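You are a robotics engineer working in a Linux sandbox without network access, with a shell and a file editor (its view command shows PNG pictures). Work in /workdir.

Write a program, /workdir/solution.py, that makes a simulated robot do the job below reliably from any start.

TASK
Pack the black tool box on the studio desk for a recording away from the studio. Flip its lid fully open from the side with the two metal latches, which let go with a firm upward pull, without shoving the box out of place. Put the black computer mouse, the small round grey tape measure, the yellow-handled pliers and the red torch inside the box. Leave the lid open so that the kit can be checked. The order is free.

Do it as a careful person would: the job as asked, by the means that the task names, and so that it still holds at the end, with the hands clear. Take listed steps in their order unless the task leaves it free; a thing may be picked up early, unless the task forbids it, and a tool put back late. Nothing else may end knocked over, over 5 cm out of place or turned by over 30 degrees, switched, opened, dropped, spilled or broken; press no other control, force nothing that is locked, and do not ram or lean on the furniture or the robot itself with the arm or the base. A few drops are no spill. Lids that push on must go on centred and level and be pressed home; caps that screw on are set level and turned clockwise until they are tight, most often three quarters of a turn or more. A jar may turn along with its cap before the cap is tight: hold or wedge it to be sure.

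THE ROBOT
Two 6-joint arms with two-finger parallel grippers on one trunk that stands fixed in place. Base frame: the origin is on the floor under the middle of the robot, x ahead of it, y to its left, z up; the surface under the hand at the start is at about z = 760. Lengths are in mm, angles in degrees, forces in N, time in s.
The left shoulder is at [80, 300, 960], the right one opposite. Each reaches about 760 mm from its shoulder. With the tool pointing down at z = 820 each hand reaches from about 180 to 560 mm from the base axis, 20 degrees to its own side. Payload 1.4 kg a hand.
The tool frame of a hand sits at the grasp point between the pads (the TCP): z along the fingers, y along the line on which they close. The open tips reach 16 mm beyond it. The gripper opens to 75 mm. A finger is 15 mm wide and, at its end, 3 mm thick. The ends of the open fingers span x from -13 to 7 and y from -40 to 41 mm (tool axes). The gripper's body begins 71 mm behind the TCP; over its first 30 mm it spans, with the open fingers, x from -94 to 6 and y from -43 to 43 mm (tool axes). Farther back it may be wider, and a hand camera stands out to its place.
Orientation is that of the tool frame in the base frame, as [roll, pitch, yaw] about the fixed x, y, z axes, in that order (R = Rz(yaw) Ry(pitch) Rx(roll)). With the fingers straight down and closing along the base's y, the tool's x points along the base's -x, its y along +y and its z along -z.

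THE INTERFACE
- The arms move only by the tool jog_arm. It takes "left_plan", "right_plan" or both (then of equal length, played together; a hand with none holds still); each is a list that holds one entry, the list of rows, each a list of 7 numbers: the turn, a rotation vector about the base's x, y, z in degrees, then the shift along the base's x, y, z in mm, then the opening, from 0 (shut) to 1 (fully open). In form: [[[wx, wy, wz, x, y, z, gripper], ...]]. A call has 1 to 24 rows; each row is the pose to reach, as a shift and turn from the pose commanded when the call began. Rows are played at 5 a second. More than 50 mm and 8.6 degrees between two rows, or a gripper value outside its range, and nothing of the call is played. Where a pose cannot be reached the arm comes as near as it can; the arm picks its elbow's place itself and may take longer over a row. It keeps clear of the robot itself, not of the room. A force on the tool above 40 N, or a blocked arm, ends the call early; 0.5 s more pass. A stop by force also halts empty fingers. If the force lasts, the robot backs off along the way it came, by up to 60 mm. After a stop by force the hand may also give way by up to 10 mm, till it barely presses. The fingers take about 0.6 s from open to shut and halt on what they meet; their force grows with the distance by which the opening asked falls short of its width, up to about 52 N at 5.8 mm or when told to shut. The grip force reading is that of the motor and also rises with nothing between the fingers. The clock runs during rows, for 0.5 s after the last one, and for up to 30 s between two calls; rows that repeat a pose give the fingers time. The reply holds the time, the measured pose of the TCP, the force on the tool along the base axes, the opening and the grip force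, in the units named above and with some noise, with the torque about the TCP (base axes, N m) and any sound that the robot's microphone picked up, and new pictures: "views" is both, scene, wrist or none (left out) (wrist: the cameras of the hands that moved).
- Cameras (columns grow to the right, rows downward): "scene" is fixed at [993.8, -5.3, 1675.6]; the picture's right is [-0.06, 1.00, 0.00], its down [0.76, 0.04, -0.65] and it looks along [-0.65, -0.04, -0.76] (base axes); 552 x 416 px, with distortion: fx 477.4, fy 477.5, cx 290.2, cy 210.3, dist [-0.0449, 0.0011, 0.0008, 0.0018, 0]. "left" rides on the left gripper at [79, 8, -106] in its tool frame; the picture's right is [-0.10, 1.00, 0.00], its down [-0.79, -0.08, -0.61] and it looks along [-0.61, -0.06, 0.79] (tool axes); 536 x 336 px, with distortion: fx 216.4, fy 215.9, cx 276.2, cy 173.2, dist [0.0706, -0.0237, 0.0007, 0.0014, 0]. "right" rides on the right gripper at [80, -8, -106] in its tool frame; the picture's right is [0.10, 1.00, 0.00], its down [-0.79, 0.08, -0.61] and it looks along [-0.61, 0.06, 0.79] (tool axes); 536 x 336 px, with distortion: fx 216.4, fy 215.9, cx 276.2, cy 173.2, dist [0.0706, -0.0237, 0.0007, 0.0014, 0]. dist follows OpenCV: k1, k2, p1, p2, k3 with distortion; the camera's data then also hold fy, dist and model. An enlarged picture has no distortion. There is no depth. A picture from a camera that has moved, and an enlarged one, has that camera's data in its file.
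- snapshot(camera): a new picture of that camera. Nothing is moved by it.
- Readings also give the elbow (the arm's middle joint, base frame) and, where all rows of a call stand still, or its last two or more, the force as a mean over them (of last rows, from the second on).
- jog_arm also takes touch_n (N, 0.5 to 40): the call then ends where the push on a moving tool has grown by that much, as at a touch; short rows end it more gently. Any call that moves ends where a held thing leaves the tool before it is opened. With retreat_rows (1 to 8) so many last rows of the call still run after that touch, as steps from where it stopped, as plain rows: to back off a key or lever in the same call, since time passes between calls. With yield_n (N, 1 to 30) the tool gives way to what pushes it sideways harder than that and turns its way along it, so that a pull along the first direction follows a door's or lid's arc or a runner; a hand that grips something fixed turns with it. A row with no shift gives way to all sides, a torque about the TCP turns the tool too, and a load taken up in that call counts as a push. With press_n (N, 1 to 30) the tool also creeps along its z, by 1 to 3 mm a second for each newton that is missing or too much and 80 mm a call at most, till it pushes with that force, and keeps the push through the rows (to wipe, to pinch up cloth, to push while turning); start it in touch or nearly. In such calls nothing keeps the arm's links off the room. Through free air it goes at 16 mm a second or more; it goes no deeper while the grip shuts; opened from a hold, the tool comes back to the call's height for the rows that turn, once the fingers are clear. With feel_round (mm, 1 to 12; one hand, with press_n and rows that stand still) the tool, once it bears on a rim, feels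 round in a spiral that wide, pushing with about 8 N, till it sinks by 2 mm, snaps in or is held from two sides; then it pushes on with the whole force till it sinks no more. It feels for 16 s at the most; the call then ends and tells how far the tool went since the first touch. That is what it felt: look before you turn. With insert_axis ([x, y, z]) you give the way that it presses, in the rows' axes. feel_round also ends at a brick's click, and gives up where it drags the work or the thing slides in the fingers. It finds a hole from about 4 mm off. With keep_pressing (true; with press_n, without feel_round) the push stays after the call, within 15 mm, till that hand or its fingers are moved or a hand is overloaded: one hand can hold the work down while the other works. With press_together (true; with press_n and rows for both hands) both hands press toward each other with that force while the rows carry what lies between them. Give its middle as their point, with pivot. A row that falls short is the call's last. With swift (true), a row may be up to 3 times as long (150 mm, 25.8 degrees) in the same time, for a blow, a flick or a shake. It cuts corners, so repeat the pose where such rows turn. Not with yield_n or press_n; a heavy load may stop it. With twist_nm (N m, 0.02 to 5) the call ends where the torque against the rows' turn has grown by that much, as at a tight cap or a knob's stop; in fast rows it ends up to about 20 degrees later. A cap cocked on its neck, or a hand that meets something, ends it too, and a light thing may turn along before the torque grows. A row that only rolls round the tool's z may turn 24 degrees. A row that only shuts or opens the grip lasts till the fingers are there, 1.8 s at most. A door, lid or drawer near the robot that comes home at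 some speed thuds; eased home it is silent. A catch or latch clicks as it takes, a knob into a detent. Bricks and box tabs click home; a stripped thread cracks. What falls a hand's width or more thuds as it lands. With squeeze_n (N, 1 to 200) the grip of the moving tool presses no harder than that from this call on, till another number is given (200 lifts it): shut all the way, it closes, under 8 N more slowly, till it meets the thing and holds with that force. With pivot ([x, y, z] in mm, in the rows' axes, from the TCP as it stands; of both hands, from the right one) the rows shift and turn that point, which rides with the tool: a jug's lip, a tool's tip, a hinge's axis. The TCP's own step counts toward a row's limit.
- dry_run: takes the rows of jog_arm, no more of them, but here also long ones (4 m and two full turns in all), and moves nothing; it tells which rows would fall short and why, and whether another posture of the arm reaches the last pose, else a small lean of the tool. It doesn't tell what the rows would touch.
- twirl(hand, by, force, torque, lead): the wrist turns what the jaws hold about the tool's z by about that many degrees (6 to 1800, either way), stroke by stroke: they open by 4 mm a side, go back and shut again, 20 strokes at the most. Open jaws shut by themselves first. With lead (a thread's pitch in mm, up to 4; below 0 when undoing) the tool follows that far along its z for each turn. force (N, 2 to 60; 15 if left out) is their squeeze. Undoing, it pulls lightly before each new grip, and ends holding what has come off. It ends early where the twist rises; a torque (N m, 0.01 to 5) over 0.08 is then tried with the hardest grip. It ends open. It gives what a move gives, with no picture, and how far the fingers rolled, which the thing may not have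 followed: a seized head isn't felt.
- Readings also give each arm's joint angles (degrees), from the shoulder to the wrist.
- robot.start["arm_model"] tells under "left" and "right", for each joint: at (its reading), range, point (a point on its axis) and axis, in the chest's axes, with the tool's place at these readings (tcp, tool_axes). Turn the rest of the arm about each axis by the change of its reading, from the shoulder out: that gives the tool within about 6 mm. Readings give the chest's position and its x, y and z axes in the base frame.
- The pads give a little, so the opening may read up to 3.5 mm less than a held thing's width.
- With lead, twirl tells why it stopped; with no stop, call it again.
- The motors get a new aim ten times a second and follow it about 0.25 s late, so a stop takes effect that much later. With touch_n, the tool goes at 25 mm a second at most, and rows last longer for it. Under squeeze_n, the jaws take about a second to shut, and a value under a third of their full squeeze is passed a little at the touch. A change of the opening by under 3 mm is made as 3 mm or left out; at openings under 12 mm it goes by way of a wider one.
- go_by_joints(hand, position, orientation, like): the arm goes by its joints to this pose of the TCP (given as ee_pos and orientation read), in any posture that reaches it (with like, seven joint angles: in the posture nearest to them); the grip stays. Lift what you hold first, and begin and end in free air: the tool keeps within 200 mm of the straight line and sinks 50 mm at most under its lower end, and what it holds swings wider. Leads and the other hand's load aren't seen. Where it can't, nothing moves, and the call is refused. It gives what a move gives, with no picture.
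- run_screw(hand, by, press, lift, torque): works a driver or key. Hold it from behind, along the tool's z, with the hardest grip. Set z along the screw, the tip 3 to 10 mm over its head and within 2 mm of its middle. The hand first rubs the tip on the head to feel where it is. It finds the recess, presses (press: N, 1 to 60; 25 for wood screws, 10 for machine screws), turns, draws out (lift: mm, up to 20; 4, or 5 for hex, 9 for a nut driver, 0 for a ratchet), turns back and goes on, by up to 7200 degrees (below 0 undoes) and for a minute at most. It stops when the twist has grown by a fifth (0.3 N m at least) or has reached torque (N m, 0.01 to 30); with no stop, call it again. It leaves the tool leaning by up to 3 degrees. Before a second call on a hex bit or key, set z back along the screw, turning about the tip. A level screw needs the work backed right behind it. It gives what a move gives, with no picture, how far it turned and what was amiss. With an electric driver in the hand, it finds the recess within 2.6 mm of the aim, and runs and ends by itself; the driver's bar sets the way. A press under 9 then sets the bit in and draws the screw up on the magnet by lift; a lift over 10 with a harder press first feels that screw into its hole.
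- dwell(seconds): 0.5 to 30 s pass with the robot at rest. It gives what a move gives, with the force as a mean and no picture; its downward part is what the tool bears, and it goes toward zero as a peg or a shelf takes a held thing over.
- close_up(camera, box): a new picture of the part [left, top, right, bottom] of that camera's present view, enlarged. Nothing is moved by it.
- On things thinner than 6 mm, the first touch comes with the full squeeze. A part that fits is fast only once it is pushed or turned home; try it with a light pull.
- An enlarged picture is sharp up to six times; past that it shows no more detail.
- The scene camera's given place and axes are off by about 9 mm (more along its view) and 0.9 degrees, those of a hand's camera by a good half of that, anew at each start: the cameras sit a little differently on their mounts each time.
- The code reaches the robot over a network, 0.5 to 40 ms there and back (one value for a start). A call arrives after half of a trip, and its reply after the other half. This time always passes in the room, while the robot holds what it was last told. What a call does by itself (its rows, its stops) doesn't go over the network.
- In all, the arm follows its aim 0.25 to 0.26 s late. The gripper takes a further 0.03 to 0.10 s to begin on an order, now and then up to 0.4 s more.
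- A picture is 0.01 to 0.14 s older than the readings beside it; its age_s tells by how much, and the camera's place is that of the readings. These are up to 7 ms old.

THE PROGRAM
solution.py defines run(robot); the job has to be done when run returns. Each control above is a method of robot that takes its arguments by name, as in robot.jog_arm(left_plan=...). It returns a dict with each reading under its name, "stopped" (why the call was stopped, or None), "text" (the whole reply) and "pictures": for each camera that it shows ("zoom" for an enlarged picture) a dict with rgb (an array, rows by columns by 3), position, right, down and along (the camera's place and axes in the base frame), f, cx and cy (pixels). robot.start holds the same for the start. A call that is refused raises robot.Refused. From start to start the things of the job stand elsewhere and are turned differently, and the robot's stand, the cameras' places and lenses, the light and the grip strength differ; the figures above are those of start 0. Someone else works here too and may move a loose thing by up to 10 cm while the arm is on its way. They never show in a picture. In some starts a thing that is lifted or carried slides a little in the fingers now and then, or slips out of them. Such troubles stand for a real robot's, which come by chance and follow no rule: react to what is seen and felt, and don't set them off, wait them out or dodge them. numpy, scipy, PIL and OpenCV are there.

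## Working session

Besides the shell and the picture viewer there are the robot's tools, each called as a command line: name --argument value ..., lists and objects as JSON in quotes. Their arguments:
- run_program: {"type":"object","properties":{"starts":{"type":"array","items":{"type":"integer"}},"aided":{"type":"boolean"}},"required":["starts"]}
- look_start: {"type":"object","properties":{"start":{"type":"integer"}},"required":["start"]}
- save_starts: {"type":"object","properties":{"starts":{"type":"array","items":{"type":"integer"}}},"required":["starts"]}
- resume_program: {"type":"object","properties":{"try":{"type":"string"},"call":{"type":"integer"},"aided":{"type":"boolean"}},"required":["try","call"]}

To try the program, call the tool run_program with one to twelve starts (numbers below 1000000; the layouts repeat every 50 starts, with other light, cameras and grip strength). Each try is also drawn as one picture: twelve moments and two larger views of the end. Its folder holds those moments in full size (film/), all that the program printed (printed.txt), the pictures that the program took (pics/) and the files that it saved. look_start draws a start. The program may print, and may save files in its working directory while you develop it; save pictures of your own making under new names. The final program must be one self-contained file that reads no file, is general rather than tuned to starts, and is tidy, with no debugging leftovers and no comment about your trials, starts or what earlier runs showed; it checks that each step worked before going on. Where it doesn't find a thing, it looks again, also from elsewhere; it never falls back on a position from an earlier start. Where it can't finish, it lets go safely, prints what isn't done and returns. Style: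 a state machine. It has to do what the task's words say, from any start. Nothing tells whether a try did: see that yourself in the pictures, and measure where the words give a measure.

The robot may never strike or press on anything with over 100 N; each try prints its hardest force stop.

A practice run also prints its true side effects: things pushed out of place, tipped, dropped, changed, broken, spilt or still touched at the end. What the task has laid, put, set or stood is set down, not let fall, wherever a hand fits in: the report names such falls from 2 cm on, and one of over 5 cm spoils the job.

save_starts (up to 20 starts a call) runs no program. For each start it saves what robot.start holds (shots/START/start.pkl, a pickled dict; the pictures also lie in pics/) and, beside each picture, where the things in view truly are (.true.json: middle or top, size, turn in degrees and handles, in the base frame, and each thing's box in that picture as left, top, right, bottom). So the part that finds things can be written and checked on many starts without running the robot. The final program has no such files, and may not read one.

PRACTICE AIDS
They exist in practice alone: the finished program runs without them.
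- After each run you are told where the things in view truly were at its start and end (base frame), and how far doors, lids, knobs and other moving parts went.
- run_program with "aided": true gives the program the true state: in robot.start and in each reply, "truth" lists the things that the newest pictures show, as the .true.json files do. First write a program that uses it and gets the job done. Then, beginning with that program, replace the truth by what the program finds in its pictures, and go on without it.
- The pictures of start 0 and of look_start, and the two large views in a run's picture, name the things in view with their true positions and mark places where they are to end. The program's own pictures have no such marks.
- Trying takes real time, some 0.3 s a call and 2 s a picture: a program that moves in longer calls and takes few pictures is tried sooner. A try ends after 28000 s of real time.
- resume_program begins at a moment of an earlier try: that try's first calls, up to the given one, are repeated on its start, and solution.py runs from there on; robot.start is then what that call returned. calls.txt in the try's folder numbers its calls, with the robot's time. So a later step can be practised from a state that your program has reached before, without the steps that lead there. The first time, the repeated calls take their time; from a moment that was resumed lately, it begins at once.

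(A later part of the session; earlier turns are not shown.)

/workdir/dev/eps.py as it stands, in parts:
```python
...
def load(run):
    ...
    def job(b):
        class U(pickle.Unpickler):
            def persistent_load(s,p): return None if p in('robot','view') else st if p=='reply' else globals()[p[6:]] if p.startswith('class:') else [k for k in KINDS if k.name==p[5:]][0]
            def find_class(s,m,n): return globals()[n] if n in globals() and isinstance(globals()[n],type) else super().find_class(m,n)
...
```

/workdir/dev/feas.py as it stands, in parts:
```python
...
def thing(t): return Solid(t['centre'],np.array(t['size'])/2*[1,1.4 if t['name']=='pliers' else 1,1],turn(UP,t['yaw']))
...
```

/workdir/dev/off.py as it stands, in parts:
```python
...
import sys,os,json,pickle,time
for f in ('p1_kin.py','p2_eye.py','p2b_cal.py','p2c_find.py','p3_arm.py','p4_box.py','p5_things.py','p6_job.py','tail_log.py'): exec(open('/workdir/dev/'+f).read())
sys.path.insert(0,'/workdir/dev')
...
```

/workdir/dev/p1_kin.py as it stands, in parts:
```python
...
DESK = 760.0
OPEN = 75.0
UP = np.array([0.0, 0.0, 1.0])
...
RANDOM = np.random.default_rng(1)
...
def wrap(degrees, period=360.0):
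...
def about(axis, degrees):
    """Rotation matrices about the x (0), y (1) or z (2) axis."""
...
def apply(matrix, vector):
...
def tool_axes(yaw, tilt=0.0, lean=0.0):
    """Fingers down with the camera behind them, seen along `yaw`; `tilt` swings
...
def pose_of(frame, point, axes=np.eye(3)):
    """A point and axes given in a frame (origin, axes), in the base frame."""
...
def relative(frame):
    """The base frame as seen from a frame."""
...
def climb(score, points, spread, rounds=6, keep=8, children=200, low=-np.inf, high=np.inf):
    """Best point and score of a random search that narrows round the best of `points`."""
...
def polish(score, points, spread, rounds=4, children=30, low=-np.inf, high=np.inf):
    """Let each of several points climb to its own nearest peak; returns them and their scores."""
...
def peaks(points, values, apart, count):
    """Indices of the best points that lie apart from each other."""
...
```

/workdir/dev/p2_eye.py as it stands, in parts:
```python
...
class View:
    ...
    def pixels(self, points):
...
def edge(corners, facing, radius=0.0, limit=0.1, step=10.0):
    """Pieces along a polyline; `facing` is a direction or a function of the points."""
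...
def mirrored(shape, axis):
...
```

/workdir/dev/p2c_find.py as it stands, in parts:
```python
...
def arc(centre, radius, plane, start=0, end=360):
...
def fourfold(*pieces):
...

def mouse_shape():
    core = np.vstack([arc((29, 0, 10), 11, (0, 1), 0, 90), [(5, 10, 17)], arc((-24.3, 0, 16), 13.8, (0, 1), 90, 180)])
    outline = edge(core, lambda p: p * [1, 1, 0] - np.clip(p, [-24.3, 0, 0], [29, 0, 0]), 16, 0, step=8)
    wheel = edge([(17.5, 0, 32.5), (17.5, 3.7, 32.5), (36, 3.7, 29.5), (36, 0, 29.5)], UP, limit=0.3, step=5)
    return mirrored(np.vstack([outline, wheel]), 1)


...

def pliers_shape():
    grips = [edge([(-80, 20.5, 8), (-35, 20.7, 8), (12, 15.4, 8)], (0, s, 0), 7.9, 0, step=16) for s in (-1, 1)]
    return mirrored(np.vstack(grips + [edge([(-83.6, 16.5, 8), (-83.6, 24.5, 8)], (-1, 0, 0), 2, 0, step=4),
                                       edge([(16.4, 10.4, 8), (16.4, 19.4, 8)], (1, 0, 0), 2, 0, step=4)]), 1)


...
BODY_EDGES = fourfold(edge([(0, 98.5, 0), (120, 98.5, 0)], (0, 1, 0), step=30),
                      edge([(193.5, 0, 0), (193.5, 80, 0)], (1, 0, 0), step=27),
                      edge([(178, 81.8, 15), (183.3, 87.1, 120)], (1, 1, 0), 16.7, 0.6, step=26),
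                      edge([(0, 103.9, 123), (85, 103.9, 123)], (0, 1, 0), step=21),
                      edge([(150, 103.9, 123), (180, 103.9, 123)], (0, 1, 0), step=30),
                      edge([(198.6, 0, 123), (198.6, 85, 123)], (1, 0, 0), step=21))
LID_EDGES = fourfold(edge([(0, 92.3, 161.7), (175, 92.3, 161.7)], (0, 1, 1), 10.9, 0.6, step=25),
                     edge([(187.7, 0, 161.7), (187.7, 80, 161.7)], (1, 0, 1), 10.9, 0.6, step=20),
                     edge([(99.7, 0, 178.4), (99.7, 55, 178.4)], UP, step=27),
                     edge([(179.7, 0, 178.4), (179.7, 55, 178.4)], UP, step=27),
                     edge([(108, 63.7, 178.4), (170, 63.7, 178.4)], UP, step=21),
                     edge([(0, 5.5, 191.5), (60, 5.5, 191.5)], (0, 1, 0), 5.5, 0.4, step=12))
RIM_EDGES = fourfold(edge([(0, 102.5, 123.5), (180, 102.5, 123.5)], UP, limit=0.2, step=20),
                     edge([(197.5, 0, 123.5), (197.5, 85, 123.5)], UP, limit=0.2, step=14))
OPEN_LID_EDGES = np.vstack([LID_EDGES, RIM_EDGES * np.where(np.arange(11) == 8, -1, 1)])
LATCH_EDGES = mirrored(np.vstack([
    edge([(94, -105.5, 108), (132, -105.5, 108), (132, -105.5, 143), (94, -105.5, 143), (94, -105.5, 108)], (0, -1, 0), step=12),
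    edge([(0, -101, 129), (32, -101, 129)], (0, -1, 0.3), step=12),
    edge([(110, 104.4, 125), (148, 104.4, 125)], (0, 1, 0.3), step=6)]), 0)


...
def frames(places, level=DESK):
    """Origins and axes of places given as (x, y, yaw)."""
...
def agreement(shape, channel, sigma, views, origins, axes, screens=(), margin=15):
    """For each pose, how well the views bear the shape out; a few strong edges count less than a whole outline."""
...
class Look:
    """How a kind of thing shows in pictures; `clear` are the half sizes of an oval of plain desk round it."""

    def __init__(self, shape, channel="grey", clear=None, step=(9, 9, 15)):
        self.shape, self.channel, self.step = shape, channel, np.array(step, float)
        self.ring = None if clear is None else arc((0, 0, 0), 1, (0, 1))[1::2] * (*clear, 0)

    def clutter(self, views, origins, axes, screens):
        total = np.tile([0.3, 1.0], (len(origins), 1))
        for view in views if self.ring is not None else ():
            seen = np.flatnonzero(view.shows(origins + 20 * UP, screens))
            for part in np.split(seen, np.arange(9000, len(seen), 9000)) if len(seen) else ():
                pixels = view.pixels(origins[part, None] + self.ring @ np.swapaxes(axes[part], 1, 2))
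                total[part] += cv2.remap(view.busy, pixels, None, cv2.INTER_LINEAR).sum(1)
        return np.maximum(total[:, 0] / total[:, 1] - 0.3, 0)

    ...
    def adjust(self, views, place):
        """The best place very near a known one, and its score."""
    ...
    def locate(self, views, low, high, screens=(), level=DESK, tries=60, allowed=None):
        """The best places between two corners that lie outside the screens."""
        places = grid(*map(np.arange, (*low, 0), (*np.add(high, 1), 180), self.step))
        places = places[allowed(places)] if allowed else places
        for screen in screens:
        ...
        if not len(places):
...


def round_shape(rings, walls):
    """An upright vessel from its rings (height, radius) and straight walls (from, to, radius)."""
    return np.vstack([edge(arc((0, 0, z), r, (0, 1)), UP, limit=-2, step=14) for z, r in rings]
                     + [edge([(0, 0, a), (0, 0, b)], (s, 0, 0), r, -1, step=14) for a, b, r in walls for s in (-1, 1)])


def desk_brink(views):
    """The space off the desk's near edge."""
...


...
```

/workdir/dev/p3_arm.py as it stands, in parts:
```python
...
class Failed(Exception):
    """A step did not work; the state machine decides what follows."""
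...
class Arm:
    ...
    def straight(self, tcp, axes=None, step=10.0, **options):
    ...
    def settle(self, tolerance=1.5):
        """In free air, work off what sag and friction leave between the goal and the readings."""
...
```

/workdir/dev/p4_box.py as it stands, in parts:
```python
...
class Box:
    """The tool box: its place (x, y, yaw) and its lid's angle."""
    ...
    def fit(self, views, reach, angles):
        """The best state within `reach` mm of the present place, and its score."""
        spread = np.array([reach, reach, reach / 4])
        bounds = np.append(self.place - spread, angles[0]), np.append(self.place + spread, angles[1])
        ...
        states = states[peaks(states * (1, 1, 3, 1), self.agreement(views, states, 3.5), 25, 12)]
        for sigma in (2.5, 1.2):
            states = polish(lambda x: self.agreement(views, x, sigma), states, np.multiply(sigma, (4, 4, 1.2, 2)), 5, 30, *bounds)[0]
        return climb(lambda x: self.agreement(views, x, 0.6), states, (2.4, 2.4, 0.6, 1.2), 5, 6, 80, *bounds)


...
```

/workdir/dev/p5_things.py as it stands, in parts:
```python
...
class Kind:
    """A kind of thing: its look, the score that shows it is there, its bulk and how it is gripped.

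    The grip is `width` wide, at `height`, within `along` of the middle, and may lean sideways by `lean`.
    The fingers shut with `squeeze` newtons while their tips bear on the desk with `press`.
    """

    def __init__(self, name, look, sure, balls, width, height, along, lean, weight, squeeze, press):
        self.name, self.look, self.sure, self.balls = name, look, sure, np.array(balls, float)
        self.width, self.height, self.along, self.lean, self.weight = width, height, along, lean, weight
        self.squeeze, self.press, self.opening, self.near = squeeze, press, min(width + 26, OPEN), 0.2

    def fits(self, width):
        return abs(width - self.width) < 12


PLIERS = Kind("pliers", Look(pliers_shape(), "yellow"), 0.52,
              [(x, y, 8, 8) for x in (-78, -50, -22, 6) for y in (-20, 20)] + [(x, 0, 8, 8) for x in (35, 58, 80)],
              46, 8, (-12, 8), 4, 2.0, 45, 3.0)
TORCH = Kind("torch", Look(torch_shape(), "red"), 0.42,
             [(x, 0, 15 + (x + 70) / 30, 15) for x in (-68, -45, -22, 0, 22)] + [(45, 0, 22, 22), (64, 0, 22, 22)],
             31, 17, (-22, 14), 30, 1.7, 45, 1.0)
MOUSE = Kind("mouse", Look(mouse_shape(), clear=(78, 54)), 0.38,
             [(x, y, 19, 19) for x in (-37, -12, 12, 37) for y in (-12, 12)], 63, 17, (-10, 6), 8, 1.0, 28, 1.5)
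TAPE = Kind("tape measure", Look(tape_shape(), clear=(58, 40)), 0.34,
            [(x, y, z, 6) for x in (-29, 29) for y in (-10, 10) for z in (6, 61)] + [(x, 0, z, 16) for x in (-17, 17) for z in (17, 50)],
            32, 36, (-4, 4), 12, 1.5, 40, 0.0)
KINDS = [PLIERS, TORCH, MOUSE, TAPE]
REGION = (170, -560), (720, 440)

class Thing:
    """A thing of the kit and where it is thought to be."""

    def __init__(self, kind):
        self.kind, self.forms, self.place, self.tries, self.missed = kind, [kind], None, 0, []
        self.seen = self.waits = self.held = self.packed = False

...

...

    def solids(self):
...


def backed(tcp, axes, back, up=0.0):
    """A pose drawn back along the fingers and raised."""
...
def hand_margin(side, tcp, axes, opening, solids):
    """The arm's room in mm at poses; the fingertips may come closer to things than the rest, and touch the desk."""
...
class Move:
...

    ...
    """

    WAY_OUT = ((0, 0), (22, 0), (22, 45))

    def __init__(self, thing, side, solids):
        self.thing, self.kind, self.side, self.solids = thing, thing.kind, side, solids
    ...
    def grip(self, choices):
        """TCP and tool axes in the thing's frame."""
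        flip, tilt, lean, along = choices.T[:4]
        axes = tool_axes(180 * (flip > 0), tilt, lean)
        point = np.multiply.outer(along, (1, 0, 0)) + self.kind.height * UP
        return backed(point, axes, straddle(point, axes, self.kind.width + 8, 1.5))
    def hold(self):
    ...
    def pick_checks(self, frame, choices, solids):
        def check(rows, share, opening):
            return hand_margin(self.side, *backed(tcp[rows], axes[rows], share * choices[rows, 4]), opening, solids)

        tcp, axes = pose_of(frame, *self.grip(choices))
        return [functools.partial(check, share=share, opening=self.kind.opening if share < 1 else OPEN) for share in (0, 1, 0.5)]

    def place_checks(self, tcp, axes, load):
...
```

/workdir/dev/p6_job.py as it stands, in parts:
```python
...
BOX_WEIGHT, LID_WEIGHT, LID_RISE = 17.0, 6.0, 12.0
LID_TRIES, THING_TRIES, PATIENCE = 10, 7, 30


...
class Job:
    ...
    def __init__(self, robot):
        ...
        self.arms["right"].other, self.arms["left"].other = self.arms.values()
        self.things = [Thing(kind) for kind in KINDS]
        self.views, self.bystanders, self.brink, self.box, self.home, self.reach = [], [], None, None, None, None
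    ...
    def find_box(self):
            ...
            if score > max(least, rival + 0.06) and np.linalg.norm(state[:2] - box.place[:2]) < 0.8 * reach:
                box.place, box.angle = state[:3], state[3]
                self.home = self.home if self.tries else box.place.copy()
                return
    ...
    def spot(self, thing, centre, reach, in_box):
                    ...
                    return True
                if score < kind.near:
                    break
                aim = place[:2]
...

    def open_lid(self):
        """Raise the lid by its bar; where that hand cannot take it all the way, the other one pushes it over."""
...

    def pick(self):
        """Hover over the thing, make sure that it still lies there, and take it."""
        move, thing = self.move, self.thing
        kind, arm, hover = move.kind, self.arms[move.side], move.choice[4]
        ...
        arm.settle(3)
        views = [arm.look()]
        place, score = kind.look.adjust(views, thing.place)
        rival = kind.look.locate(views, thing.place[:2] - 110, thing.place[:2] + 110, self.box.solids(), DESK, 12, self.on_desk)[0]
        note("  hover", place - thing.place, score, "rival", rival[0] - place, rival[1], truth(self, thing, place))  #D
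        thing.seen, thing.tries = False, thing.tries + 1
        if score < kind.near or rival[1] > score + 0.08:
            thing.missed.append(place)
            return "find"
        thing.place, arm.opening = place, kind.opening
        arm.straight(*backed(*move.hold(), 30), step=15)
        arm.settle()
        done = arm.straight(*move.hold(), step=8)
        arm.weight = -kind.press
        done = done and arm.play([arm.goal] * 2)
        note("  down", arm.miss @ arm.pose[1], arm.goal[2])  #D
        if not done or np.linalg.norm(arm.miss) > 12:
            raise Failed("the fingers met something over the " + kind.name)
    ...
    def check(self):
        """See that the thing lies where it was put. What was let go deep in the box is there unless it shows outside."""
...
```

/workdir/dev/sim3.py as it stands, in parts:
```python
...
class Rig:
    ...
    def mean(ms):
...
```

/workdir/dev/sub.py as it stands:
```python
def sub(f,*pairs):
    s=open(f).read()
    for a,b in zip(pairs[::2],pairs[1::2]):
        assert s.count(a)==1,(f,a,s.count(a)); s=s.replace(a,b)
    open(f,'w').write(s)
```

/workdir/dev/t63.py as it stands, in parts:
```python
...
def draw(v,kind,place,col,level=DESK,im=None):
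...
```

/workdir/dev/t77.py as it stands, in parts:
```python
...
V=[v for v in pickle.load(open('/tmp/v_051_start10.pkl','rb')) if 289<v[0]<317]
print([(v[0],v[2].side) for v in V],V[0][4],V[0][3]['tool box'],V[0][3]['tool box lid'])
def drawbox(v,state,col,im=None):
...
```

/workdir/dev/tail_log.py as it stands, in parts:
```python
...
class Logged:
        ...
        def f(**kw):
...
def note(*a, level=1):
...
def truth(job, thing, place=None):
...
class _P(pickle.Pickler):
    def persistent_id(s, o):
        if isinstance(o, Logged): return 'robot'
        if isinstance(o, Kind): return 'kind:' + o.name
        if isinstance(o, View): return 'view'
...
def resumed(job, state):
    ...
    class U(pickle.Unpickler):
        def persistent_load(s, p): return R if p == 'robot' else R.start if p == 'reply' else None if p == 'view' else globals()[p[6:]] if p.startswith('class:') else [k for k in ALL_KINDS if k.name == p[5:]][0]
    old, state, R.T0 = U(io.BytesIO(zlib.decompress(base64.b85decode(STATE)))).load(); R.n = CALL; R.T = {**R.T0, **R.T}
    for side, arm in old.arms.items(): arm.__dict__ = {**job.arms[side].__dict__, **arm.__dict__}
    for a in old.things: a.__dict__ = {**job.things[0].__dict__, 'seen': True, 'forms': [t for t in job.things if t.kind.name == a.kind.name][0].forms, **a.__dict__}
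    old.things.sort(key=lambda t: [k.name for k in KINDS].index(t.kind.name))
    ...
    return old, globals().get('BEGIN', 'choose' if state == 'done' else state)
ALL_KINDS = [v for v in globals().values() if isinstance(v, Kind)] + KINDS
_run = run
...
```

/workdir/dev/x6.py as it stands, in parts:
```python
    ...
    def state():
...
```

View /workdir/view/v.png

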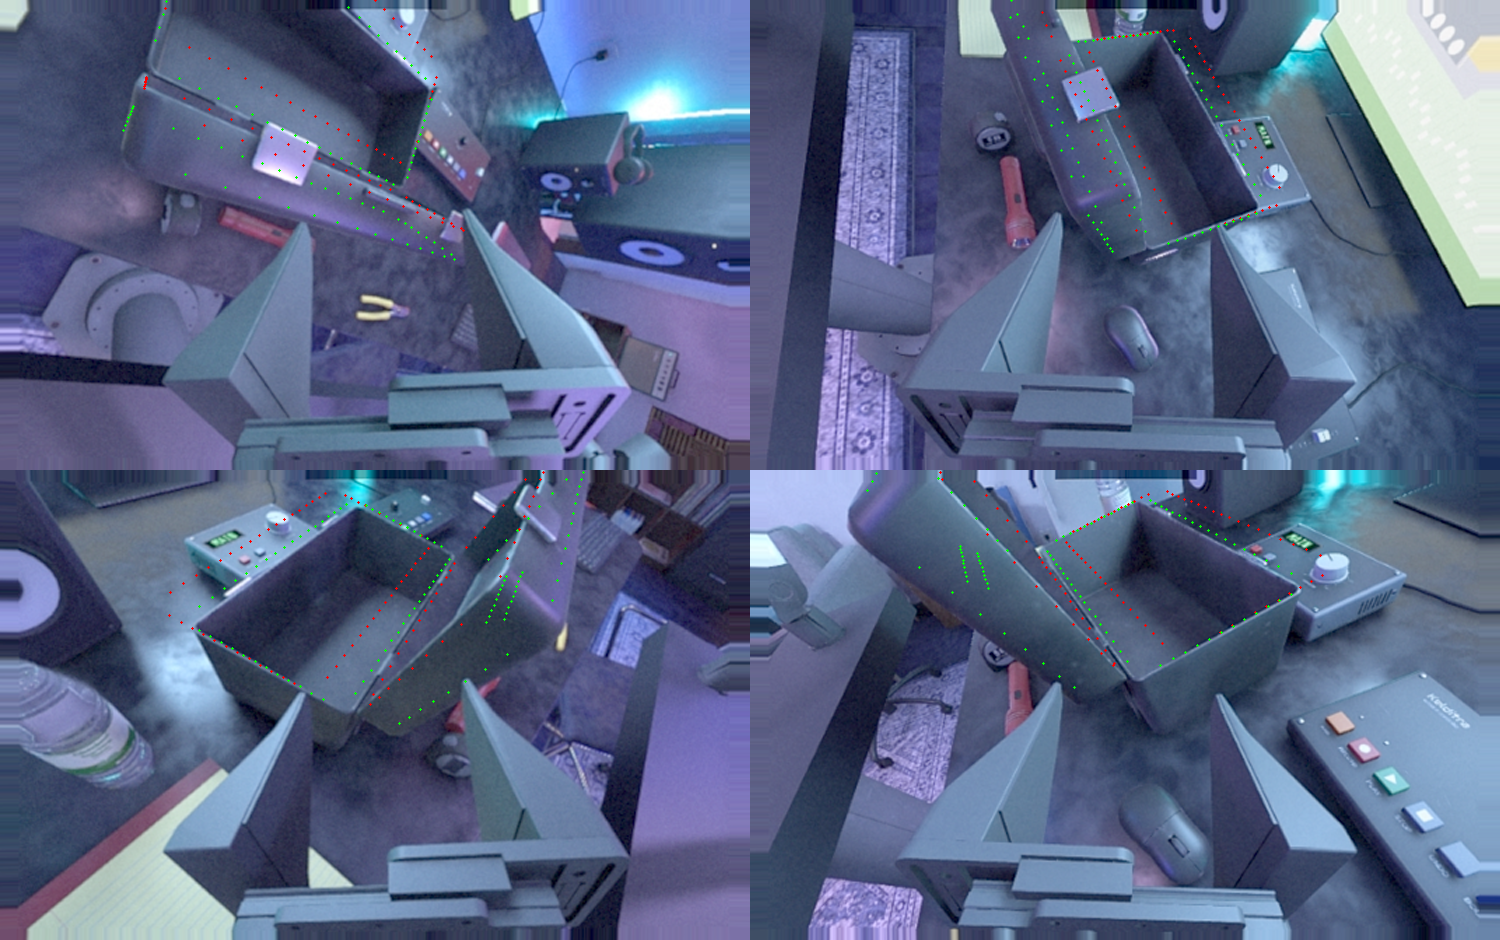

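```bash
cd /workdir/dev; export OMP_NUM_THREADS=1 OPENBLAS_NUM_THREADS=1; cat > t78.py <<'E'
from eps import *
import glob,os
out=[]
for run in sorted(os.listdir('../runs')):
    if run<'033': continue
    try: V=load(run)
    except Exception as e: print(run,'ERR',repr(e)[:80]); continue
    G={}
    for v in V:
        if v['state'] in('open_lid','recover','finish','unlatch'): G.setdefault(v['ck'],[]).append(v)
    for ck,vs in G.items():
        T=vs[-1]['T']
        if 'tool box lid' not in T: continue
        yaw=T['tool box']['yaw']; p=vs[0]['job'].box.place; yaw=p[2]+wrap(yaw-p[2],180)
        tr=np.array([*T['tool box']['centre'][:2],yaw,T['tool box lid']['now']])
        out.append((run,ck,tr,[v['view'] for v in vs])); print(run,ck,tr,len(vs))
pickle.dump(out,open('/tmp/boxviews.pkl','wb'))
E
python3 t78.py
```

```text
035_start19 48 [539.   91.  440.    2.4] 2
035_start19 104 [539.  91. 440. 105.] 4
036_start16 48 [528.   50.  266.    2.4] 4
036_start16 87 [526.  50. 266. 105.] 2
038_start34 79 [551. 183.  95.  -0.] 4
038_start7 48 [578.   1. 450.  -0.] 2
039_start7 87 [570.  -4. 447.  -0.] 2
039_start7 123 [569.  -9. 448.  -0.] 2
039_start7 180 [573. -13. 448.  -0.] 2
039_start7 190 [575.  -8. 448.  -0.] 2
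039_start7 223 [569.   0. 449.  -0.] 2
039_start7 281 [566.  -6. 448.  -0.] 2
039_start7 290 [573.   2. 450.  -0.] 2
039_start7 346 [570.  -4. 449.  -0.] 2
039_start7 354 [563.   5. 450.  -0.] 2
039_start7 396 [545.   4. 450.  -0.] 2
039_start7 438 [535.   2. 449.  -0.] 2
039_start7 482 [535.   2. 449.  -0.] 2
042_start16 48 [484.   52.  270.    2.4] 4
042_start16 104 [482.   47.  269.    2.4] 4
042_start16 139 [507.   47.  266.    4.6] 6
042_start16 216 [529.   48.  270.    3.1] 6
042_start16 231 [552.   36.  276.    2.4] 6
043_start16 126 [483.   37.  269.    2.4] 4
043_start16 156 [495.  34. 267.  -0.] 2
043_start16 168 [504.  42. 230.  -0.] 2
043_start16 248 [445.   9. 270.  -0.] 6
043_start16 330 [445.   9. 270.  -0.] 4
043_start16 353 [ 614. -133.  243.   -0.] 6
043_start16 372 [ 614. -133.  243.   -0.] 6
043_start16 386 [ 614. -133.  243.   -0.] 6
043_start16 402 [ 614. -133.  243.   -0.] 6
043_start16 416 [ 614. -133.  243.   -0.] 6
044_start16 48 [524.  55. 266.  -0.] 2
044_start16 85 [489.   50.  270.    2.4] 4
044_start16 132 [466.   46.  271.    2.4] 4
044_start16 177 [488.   41.  266.    2.4] 2
044_start16 242 [513.   47.  266.    2.4] 2
044_start16 252 [484.   57.  266.    2.4] 4
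044_start16 313 [510.   52.  266.    2.4] 2
044_start16 338 [453.   45.  270.    2.4] 4
044_start16 375 [524.   42.  270.    2.4] 2
044_start16 411 [515.  43. 271. 105.] 2
044_start16 594 [515.  43. 271. 105.] 2
046_start16 48 [512.   59.  267.    2.4] 2
046_start16 114 [510.  59. 267. 105.] 2
047_start7 57 [574.  -3. 269.  -0.] 6
047_start7 131 [584.  10. 273.  -0.] 6
047_start7 148 [584.  10. 273.  -0.] 2
047_start7 199 [582.   3. 271.  -0.] 6
048_start7 138 [601.  58. 459.  -0.] 4
048_start7 155 [580.    4.  451.    2.4] 2
048_start7 224 [580.    5.  451.    2.5] 2
048_start7 233 [569.   11.  451.    2.5] 2
048_start7 360 [570.  10. 451. 105.] 2
049_start34 79 [550.  187.   95.    2.4] 1
049_start34 138 [550.  187.   95.    2.4] 2
049_start34 146 [550. 187.  95. 105.] 4
050_start4 48 [435.   45.  267.    2.2] 2
050_start4 119 [432.  46. 267. 105.] 2
050_start4 301 [432.  46. 267. 105.] 4
050_start7 95 [579.  15.  92.  -0.] 2
050_start7 106 [568.   -1.   89.    2.4] 2
050_start7 164 [567.  -1.  89. 105.] 2
050_start7 211 [567.  -1.  89. 105.] 4
050_start7 241 [567.  -1.  89. 105.] 4
051_start10 91 [643.  96. 461.  -0.] 2
051_start10 142 [643.   98.  462.    2.4] 2
051_start10 187 [650.  106.  463.    2.4] 2
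051_start10 199 [649.   90.  461.    2.4] 2
051_start10 227 [648.  90. 461. 105.] 4
051_start10 288 [648.  90. 461. 105.] 4
051_start10 360 [655.  91. 460. 105.] 4
051_start10 520 [655.  91. 460. 105.] 4
051_start10 680 [655.  91. 460. 105.] 2
051_start7 71 [573.  -3. 449.  -0.] 2
051_start7 136 [570.   12.  452.    2.4] 2
051_start7 148 [571.   10.  452.    2.5] 2
051_start7 179 [571.  10. 452. 105.] 4
051_start7 272 [571.  10. 452. 105.] 2
051_start7 592 [571.  10. 452. 105.] 4
```

```bash
cd /workdir/dev; export OMP_NUM_THREADS=1 OPENBLAS_NUM_THREADS=1; cat > t79.py <<'E'
from eps import *
import sys
D=[d for d in pickle.load(open('/tmp/boxviews.pkl','rb')) if d[2][3]>100]
flipz=np.where(np.arange(11)==8,-1,1)
plate=[(94,-105.5,108),(132,-105.5,108),(132,-105.5,143),(94,-105.5,143),(94,-105.5,108)]
PL=mirrored(edge(plate,(0,-1,0),step=12),0)
PLin=mirrored(edge([(94,-104,122),(94,-104,108),(132,-104,108),(132,-104,122)],(0,1,0),step=12),0)
OUT=fourfold(edge([(0,103.9,125),(180,103.9,125)],(0,1,0),step=21),edge([(198.6,0,125),(198.6,85,125)],(1,0,0),step=21))
INNER=fourfold(edge([(0,92,4),(170,92,4)],(0,-1,0.9),limit=0.75,step=28),edge([(187,0,4),(187,80,4)],(-1,0,0.55),limit=0.6,step=27),edge([(186,91,60),(190,95,120)],(-1,-1,0.5),limit=0.3,step=20))
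LOW=BODY_EDGES[BODY_EDGES[:,2]<122]
VAR={'now':(RIM_EDGES,OPEN_LID_EDGES),
 'latch':(RIM_EDGES,np.vstack([OPEN_LID_EDGES,PL,PLin])),
 'latch+out':(RIM_EDGES,np.vstack([OPEN_LID_EDGES,PL,PLin,OUT])),
 'latch+out+body':(np.vstack([RIM_EDGES,LOW]),np.vstack([OPEN_LID_EDGES,PL,PLin,OUT])),
 'latch+out+body+inner':(np.vstack([RIM_EDGES,LOW,INNER]),np.vstack([OPEN_LID_EDGES,PL,PLin,OUT])),
 }
def score(shapes,views,states,sigma):
    body=frames(states); hinge,axes=pose_of(body,Box.HINGE,about(0,-states[:,3])); lid=hinge-apply(axes,Box.HINGE),axes
    parts=[agreement(s,'grey',sigma,views,*f,margin=300) for s,f in zip(shapes,(body,lid))]
    return (np.mean(parts,0)+np.min(parts,0))/2
for name in sys.argv[1:]:
  shapes=VAR[name]; res=[]
  for run,ck,tr,views in D:
    for vs in ([views[:2]]+([views] if len(views)>2 else [])):
        sp=np.array([90,90,20]); b=np.append(tr[:3]-sp,80),np.append(tr[:3]+sp,108)
        st=RANDOM.uniform(*b,(6000,4)); st=st[peaks(st*(1,1,3,1),score(shapes,vs,st,3.5),25,12)]; st=np.vstack([st,tr,tr-[8,0,0,0]])
        for sg in (2.5,1.2): st,v=polish(lambda x:score(shapes,vs,x,sg),st,np.multiply(sg,(4,4,1.2,2)),5,30,*b)
        st2,v2=polish(lambda x:score(shapes,vs,x,0.6),st,(2.4,2.4,0.6,1.2),5,30,*b)
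        row=[]
        for s_,v_ in ((st,v),(st2,v2)):
            near=(np.linalg.norm(s_[:,:2]-tr[:2],axis=1)<19)&(s_[:,3]>98)&(abs(s_[:,2]-tr[2])<4)
            row+=[v_[near].max() if near.any() else 0,v_[~near].max()]
        res.append(row+list(s_[np.argmax(v_*near)]-tr))
  res=np.array(res); np.set_printoptions(precision=2)
  print(name,'s1.2 true',res[:,0].mean().round(2),'min',res[:,0].min().round(2),'margins',np.sort(res[:,0]-res[:,1])[:8],(res[:,0]-res[:,1]).mean().round(3))
  print('   s0.6 true',res[:,2].mean().round(2),'min',res[:,2].min().round(2),'margins',np.sort(res[:,2]-res[:,3])[:8],(res[:,2]-res[:,3]).mean().round(3),'err',res[:,4:].mean(0),res[:,4:].std(0),flush=True)
E
(python3 t79.py now latch latch+out > /tmp/a.txt &  python3 t79.py latch+out+body latch+out+body+inner > /tmp/b.txt; wait); cat /tmp/a.txt /tmp/b.txt
```

```text
now s1.2 true 0.33 min 0.0 margins [-0.3  -0.27 -0.09 -0.02 -0.01  0.01  0.02  0.02] 0.031
   s0.6 true 0.29 min 0.0 margins [-0.38 -0.27 -0.25 -0.07 -0.03  0.01  0.02  0.03] 0.017 err [-7.44  0.37 -0.16 -0.95] [6.99 9.04 1.71 1.92]
latch s1.2 true 0.35 min 0.0 margins [-0.42 -0.33 -0.03  0.02  0.03  0.03  0.05  0.05] 0.06
   s0.6 true 0.31 min 0.0 margins [-0.38 -0.29 -0.02  0.01  0.02  0.04  0.04  0.04] 0.055 err [-8.44 -0.43 -0.42 -0.91] [6.52 9.12 1.44 1.5 ]
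latch+out s1.2 true 0.32 min 0.0 margins [-0.4  -0.31 -0.03  0.    0.03  0.04  0.04  0.04] 0.055
   s0.6 true 0.29 min 0.0 margins [-0.36 -0.28 -0.02  0.01  0.02  0.03  0.03  0.04] 0.048 err [-7.16 -0.39 -0.42 -1.49] [6.38 9.24 1.32 1.44]
latch+out+body s1.2 true 0.3 min 0.0 margins [-0.38 -0.28 -0.02  0.02  0.03  0.03  0.03  0.03] 0.048
   s0.6 true 0.27 min 0.0 margins [-0.34 -0.25 -0.02  0.01  0.02  0.02  0.03  0.03] 0.044 err [-7.34 -0.   -0.43 -1.37] [6.15 9.4  1.28 1.44]
latch+out+body+inner s1.2 true 0.29 min 0.0 margins [-0.35 -0.27 -0.    0.03  0.03  0.04  0.04  0.05] 0.058
   s0.6 true 0.26 min 0.0 margins [-0.32 -0.24 -0.01  0.02  0.03  0.03  0.04  0.05] 0.05 err [-6.83  0.6  -0.42 -1.09] [5.75 9.28 1.26 1.33]
```

```bash
cd /workdir/dev; python3 - <<'E'
from sub import sub
sub('p2c_find.py','''def mouse_shape():''','''def placed(shape, origin, axes):
    """A shape in another frame."""
    return np.c_[shape[:, :3] @ axes.T + origin, shape[:, 3:6] @ axes.T, shape[:, 6:9] @ axes.T, shape[:, 9:]]


def mouse_shape():''',
'''def pliers_shape():
    grips = [edge([(-80, 20.5, 8), (-35, 20.7, 8), (12, 15.4, 8)], (0, s, 0), 7.9, 0, step=16) for s in (-1, 1)]
    return mirrored(np.vstack(grips + [edge([(-83.6, 16.5, 8), (-83.6, 24.5, 8)], (-1, 0, 0), 2, 0, step=4),
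                                       edge([(16.4, 10.4, 8), (16.4, 19.4, 8)], (1, 0, 0), 2, 0, step=4)]), 1)
''','''def handle_shape(side):
    sides = [edge([(-80, 20.5 * side, 8), (-35, 20.7 * side, 8), (12, 15.4 * side, 8)], (0, s, 0), 7.9, 0, step=16) for s in (-1, 1)]
    ends = [edge([(x, y * side - 4, 8), (x, y * side + 4, 8)], (x, 0, 0), 2, 0, step=4) for x, y in ((-83.6, 20.5), (16.4, 14.9))]
    return np.vstack(sides + ends)


def round_shape(rings, walls):
    """An upright round thing from its rings (height, radius) and straight walls (from, to, radius)."""
    return np.vstack([edge(arc((0, 0, z), r, (0, 1)), UP, limit=-2, step=14) for z, r in rings]
                     + [edge([(0, 0, a), (0, 0, b)], (s, 0, 0), r, -1, step=14) for a, b, r in walls for s in (-1, 1)])
''',
'''def round_shape(rings, walls):
    """An upright vessel from its rings (height, radius) and straight walls (from, to, radius)."""
    return np.vstack([edge(arc((0, 0, z), r, (0, 1)), UP, limit=-2, step=14) for z, r in rings]
                     + [edge([(0, 0, a), (0, 0, b)], (s, 0, 0), r, -1, step=14) for a, b, r in walls for s in (-1, 1)])


def desk''','''def desk''',
'''OPEN_LID_EDGES = np.vstack([LID_EDGES, RIM_EDGES * np.where(np.arange(11) == 8, -1, 1)])
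LATCH_EDGES = mirrored(np.vstack([
    edge([(94, -105.5, 108), (132, -105.5, 108), (132, -105.5, 143), (94, -105.5, 143), (94, -105.5, 108)], (0, -1, 0), step=12),
    edge([(0, -101, 129), (32, -101, 129)], (0, -1, 0.3), step=12),
    edge([(110, 104.4, 125), (148, 104.4, 125)], (0, 1, 0.3), step=6)]), 0)
''','''LATCH = [(94, -105.5, 143), (94, -105.5, 108), (132, -105.5, 108), (132, -105.5, 143), (94, -105.5, 143)]
LATCH_EDGES = mirrored(np.vstack([edge(LATCH, (0, -1, 0), step=12),
                                  edge([(0, -101, 129), (32, -101, 129)], (0, -1, 0.3), step=12),
                                  edge([(110, 104.4, 125), (148, 104.4, 125)], (0, 1, 0.3), step=6)]), 0)
OPEN_LID_EDGES = np.vstack([LID_EDGES, RIM_EDGES * np.where(np.arange(11) == 8, -1, 1),
                            mirrored(edge(LATCH, (0, -1, 0), step=12), 0),
                            mirrored(edge(np.minimum(LATCH[:4], (999, 0, 122)), (0, 1, 0), step=12), 0)])
''',
'''    """How a kind of thing shows in pictures; `clear` are the half sizes of an oval of plain desk round it."""

    def __init__(self, shape, channel="grey", clear=None, step=(9, 9, 15)):
        self.shape, self.channel, self.step = shape, channel, np.array(step, float)
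''','''    """How a kind of thing shows in pictures; `clear` are the half sizes of an oval of plain desk round it.

    It is sought in steps of (x, y, yaw), and looks much the same again after a turn by `period`.
    """

    def __init__(self, shape, channel="grey", clear=None, step=(9, 9, 15), period=180):
        self.shape, self.channel, self.step, self.period = shape, channel, np.array(step, float), period
''',
'(*np.add(high, 1), 180), self.step','(*np.add(high, 1), self.period), self.step')
sub('p4_box.py','''        """The best state within `reach` mm of the present place, and its score."""
''','''        """The best state within `reach` mm of the present place, and its score; a far one has to be clearly better."""
''','''        for sigma in (2.5, 1.2):
            states = polish(lambda x: self.agreement(views, x, sigma), states, np.multiply(sigma, (4, 4, 1.2, 2)), 5, 30, *bounds)[0]
        return climb(lambda x: self.agreement(views, x, 0.6), states, (2.4, 2.4, 0.6, 1.2), 5, 6, 80, *bounds)
''','''        states = np.vstack([states, np.append(self.place, np.clip(self.angle, *angles))])
        for sigma in (2.5, 1.2, 0.6):
            states, scores = polish(lambda x: self.agreement(views, x, sigma), states, np.multiply(sigma, (4, 4, 1.2, 2)), 5, 30, *bounds)
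        best = np.argmax(scores - np.interp(np.linalg.norm(states[:, :2] - self.place[:2], axis=1), (12, 40), (0, 0.09)))
        return climb(lambda x: self.agreement(views, x, 0.6), states[best, None], (1.5, 1.5, 0.4, 0.8), 4, 6, 80, *bounds)
''')
sub('p5_things.py','''    The fingers shut with `squeeze` newtons while their tips bear on the desk with `press`.
    """

    def __init__(self, name, look, sure, balls, width, height, along, lean, weight, squeeze, press):
''','''    The fingers shut with `squeeze` newtons while their tips bear on the desk with `press`.
    """

    def __init__(self, name, look, sure, balls, width, height, along, lean, weight, squeeze, press):
''','''        self.squeeze, self.press, self.opening, self.near = squeeze, press, min(width + 26, OPEN), 0.2

    def fits(self, width):
        return abs(width - self.width) < 12


PLIERS = Kind("pliers", Look(pliers_shape(), "yellow"), 0.52,
              [(x, y, 8, 8) for x in (-78, -50, -22, 6) for y in (-20, 20)] + [(x, 0, 8, 8) for x in (35, 58, 80)],
              46, 8, (-12, 8), 4, 2.0, 45, 3.0)
''','''        self.squeeze, self.press, self.opening = squeeze, press, min(width + 26, OPEN)

    def fits(self, width):
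        return abs(width - self.width) < min(12, self.width / 2)


def pliers(spread):
    """Pliers with the handles `spread` degrees apart: nearly shut they are taken by both handles, else by one."""
    joint, by_one = np.array([44.0, 0, 0]), spread > 6
    frame = relative(((-10, 17.9, 0), about(2, -6.4))) if by_one else (np.zeros(3), about(2, -spread / 2))
    shape, balls = [], []
    for side, axes in ((1, np.eye(3)), (-1, about(2, spread))):
        half = pose_of(frame, joint - axes @ joint, axes)
        shape.append(placed(handle_shape(side), *half))
        balls.append(pose_of(half, [(x, 20 * side, 8) for x in (-78, -50, -22, 6)] + [(58 + 22 * side, 0, 8), (58, 0, 8)])[0])
    return Kind("pliers", Look(np.vstack(shape), "yellow", period=360), 0.5, np.c_[np.vstack(balls), np.full(12, 8)],
                14 if by_one else 46, 8, (-10, 8), 4, 2.0, 45, 3.0)


''','''KINDS = [PLIERS, TORCH, MOUSE, TAPE]
''','''FLAT_TAPE = Kind("tape measure", Look(round_shape([(29, 33.5), (33, 28)], [(3, 29, 33.5)]), clear=(56, 56), step=(7, 7, 180)), 0.44,
                 [(x, y, 17, 17) for x in (-12, 12) for y in (-12, 12)], 66, 16, (-1, 1), 5, 1.5, 40, 1.5)
FORMS = [[pliers(spread) for spread in range(0, 31, 5)], [TORCH], [MOUSE], [TAPE, FLAT_TAPE]]
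KINDS = [forms[0] for forms in FORMS]; PLIERS = KINDS[0]  #D
''','''    """A thing of the kit and where it is thought to be."""

    def __init__(self, kind):
        self.kind, self.forms, self.place, self.tries, self.missed = kind, [kind], None, 0, []
''','''    """A thing of the kit, in which of its forms it lies, and where it is thought to be."""

    def __init__(self, forms):
        self.kind, self.forms, self.place, self.tries, self.missed = forms[0], forms, None, 0, []
''','''        axes = tool_axes(180 * (flip > 0), tilt, lean)
        point = np.multiply.outer(along, (1, 0, 0)) + self.kind.height''','''        axes = tool_axes(180 * (flip if self.kind is FLAT_TAPE else flip > 0), tilt, lean)
        point = np.multiply.outer(along, (1, 0, 0)) + self.kind.height''')
sub('p6_job.py','[Thing(kind) for kind in KINDS]','[Thing(forms) for forms in FORMS]',
'''                box.place, box.angle = state[:3], state[3]
''','''                unmoved = box.is_open and np.linalg.norm(state[:2] - box.place[:2]) < 15
                box.place, box.angle = (state[:3] + box.place) / 2 if unmoved else state[:3], state[3]
''','if score < kind.near:\n                    break','if score < FAINT:\n                    break',
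'LID_TRIES, THING_TRIES, PATIENCE = 10, 7, 30','LID_TRIES, THING_TRIES, PATIENCE = 10, 7, 30\nFAINT = 0.2',
'''    def pick(self):
        """Hover over the thing, make sure that it still lies there, and take it."""
''','''    def lies_there(self, arm, thing, trust):
        """Look at a thing from right above it; True, with its place corrected, if it still lies there."""
        look, views = thing.kind.look, [arm.look()]
        place, score = look.adjust(views, thing.place)
        other, rival = look.locate(views, place[:2] - 110, place[:2] + 110, self.box.solids(), DESK, 12, self.on_desk)[0]
        note("  hover", place - thing.place, score, "rival", other - place, rival, truth(self, thing, place))  #D
        doubt = 0.02 * thing.tries
        if score + doubt < thing.kind.sure - 0.1 or score + doubt < rival - 0.08 and np.linalg.norm(other[:2] - place[:2]) > 8:
            return False
        thing.place = thing.place + trust * (place - thing.place)
        return True

    def pick(self):
        """Come down over the thing in two steps, each time making sure that it still lies there, and take it."""
''','''        views = [arm.look()]
        place, score = kind.look.adjust(views, thing.place)
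        rival = kind.look.locate(views, thing.place[:2] - 110, thing.place[:2] + 110, self.box.solids(), DESK, 12, self.on_desk)[0]
        note("  hover", place - thing.place, score, "rival", rival[0] - place, rival[1], truth(self, thing, place))  #D
        thing.seen, thing.tries = False, thing.tries + 1
        if score < kind.near or rival[1] > score + 0.08:
            thing.missed.append(place)
            return "find"
        thing.place, arm.opening = place, kind.opening
        arm.straight(*backed(*move.hold(), 30), step=15)
        arm.settle()
        done''','''        thing.seen, thing.tries = False, thing.tries + 1
        there = self.lies_there(arm, thing, 1.0)
        if there:
            arm.straight(*backed(*move.hold(), 30), step=15)
            arm.settle()
            there = self.lies_there(arm, thing, 0.5)
        if not there:
            thing.missed.append(thing.place)
            arm.straight(*backed(*move.hold(), hover), step=15)
            return "find"
        arm.grip(kind.opening)
        done''','''            thing.missed.append(place)
            raise Failed("the %s is not in the hand"''','''            thing.missed.append(thing.place)
            raise Failed("the %s is not in the hand"''')
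sub('tail_log.py',"if isinstance(o, Kind): return 'kind:' + o.name","if isinstance(o, Kind): return 'kind:' + o.name + '#%d' % [f.index(o) for f in FORMS if o in f][0]",
"[k for k in ALL_KINDS if k.name == p[5:]][0]","kind_of(p)",
"ALL_KINDS = [v for v in globals().values() if isinstance(v, Kind)] + KINDS","def kind_of(p): return [f for f in FORMS if f[0].name == p[5:].split('#')[0]][0][int((p + '#0').split('#')[1])]",
"'forms': [t for t in job.things if t.kind.name == a.kind.name][0].forms, **a.__dict__}","**a.__dict__, 'forms': [t for t in job.things if t.kind.name == a.kind.name][0].forms}")
sub('eps.py',"[k for k in KINDS if k.name==p[5:]][0]","[f for f in FORMS if f[0].name==p[5:].split('#')[0]][0][int((p+'#0').split('#')[1])]")
E
cat off.py; grep -n "KINDS if" *.py | cut -c1-60; grep -n "GRIPPER_OUTLINE" p*.py
```

```text
# offline planning with the truth:  from off import *;  job=mkjob(layout)
import sys,os,json,pickle,time
for f in ('p1_kin.py','p2_eye.py','p2b_cal.py','p2c_find.py','p3_arm.py','p4_box.py','p5_things.py','p6_job.py','tail_log.py'): exec(open('/workdir/dev/'+f).read())
sys.path.insert(0,'/workdir/dev')
from fake import Fake
def allT(s):
    A={}
    for c in ['left','right','scene']:
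        for t in json.load(open(f'/workdir/shots/{s%50}/pics/000_{c}.true.json'))['things']: A[t['name']]=t
    return A
TN={'mouse':('computer mouse',90),'tape measure':('tape measure',0),'torch':('torch',0),'pliers':('pliers',0)}
def mkjob(n):
    T=allT(n); R=Logged(Fake(n)); R.aided=False; job=Job(R); job.box=Box([*T['tool box']['centre'][:2],T['tool box']['yaw']])
    job.home=job.box.place.copy()
    for t in job.things: a,b=TN[t.kind.name]; t.place=np.array([*T[a]['centre'][:2],T[a]['yaw']+b],float)
    c=np.array([*T['tumbler']['centre'][:2],DESK])
    job.bystanders=[Solid(c,(0,0,68),radius=45),Solid(c+[30,-120,0],(0,0,68),radius=45),Solid(c+[100,900,0],(0,0,193),radius=36)]
    job.brink=Solid(apply(about(2,-3),(-500,0,0))+(c[0]-316,0,DESK),(500,2000,500),about(2,-3))
    for s,a in job.arms.items(): a.play([own(s,PARK)])
    return job
def typ(job):
    y=wrap(job.box.place[2]); return 'A' if -135<y<-45 else 'B' if 45<y<135 else 'C'
t68.py:6:        def persistent_load(s,p): return None if p 
p2_eye.py:5:GRIPPER_OUTLINE = np.array([(210, 128), (232, 128), (240, 245), (310, 245), (312, 135), (342, 135),
p2_eye.py:37:        cv2.fillPoly(self.mask, [GRIPPER_OUTLINE], 0)
```

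```bash
cd /workdir/dev; export OMP_NUM_THREADS=1 OPENBLAS_NUM_THREADS=1; python3 - <<'E'
from sub import sub
sub('p5_things.py','''        def check(rows, share, opening):
            return hand_margin(self.side, *backed(tcp[rows], axes[rows], share * choices[rows, 4]), opening, solids)

        tcp, axes = pose_of(frame, *self.grip(choices))
        return [functools.partial(check, share=share, opening=self.kind.opening if share < 1 else OPEN) for share in (0, 1, 0.5)]
''','''        def check(rows, limit):
            back = np.minimum(choices[rows, 4], limit)
            return hand_margin(self.side, *backed(tcp[rows], axes[rows], back), OPEN if limit else self.kind.opening, solids)

        tcp, axes = pose_of(frame, *self.grip(choices))
        return [functools.partial(check, limit=limit) for limit in (0, np.inf, self.CLOSE)]
''','''    WAY_OUT = ((0, 0), (22, 0), (22, 45))

    def __init__(self, thing, side, solids):''','''    CLOSE, WAY_OUT = 30.0, ((0, 0), (22, 0), (22, 45))

    def __init__(self, thing, side, solids):''')
sub('p6_job.py','backed(*move.hold(), 30), step=15','backed(*move.hold(), move.CLOSE), step=15')
E
cat > t80.py <<'E'
from t63 import *
ims=[]
for run,groups in (('051_start7',[(366,368),(366,368,371),(390,392),(390,392,395),(266,)]),('051_start10',None)):
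    V={v[0]:v for v in pickle.load(open('/tmp/v_%s.pkl'%run,'rb'))}
    if not groups: c=[k for k in V if k>591]; groups=[c[:2],c[:3],c[:4],c[6:8],c[6:9],(513,)]
    for g in groups:
        vs=[V[c][2] for c in g]; T=V[g[-1]][3]['pliers']; p=np.array([*T['centre'][:2],T['yaw']]); t=time.time()
        F=[(*k.look.locate(vs,p[:2]-140,p[:2]+160,tries=20)[0],k) for k in FORMS[0]]
        pl,s,k=max(F,key=lambda f:f[1]); print(run,g,[round(float(f[1]),2) for f in F],pl-p,round(time.time()-t,1))
        im=draw(vs[-1],k,pl,(255,0,0))
        for b in k.balls: cv2.circle(im,tuple((1.4*vs[-1].pixels(pose_of((np.r_[pl[:2],DESK],about(2,pl[2])),b[:3])[0])).astype(int).tolist()),3,(0,255,0),1)
        cv2.circle(im,tuple((1.4*vs[-1].pixels(np.r_[pl[:2],DESK+8])).astype(int).tolist()),4,(0,0,255),-1)
        ims.append(im)
ims=[ims[i] for i in (1,4,6,7)]
cv2.imwrite('../view/v.png',np.vstack([np.hstack(ims[:2]),np.hstack(ims[2:4])])[...,::-1])
E
python3 t80.py
```

```text
Traceback (most recent call last):
  File "/workdir/dev/t80.py", line 1, in <module>
    from t63 import *
  File "/workdir/dev/t63.py", line 1, in <module>
    from eps import *
  File "/workdir/dev/eps.py", line 2, in <module>
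    from off import *
  File "/workdir/dev/off.py", line 3, in <module>
    for f in ('p1_kin.py','p2_eye.py','p2b_cal.py','p2c_find.py','p3_arm.py','p4_box.py','p5_things.py','p6_job.py','tail_log.py'): exec(open('/workdir/dev/'+f).read())
                                                                                                                                    ~~~~^^^^^^^^^^^^^^^^^^^^^^^^^^^^^^^^
  File "<string>", line 44, in <module>
  File "<string>", line 24, in pliers
  File "<string>", line 74, in relative
TypeError: bad operand type for unary -: 'tuple'
```

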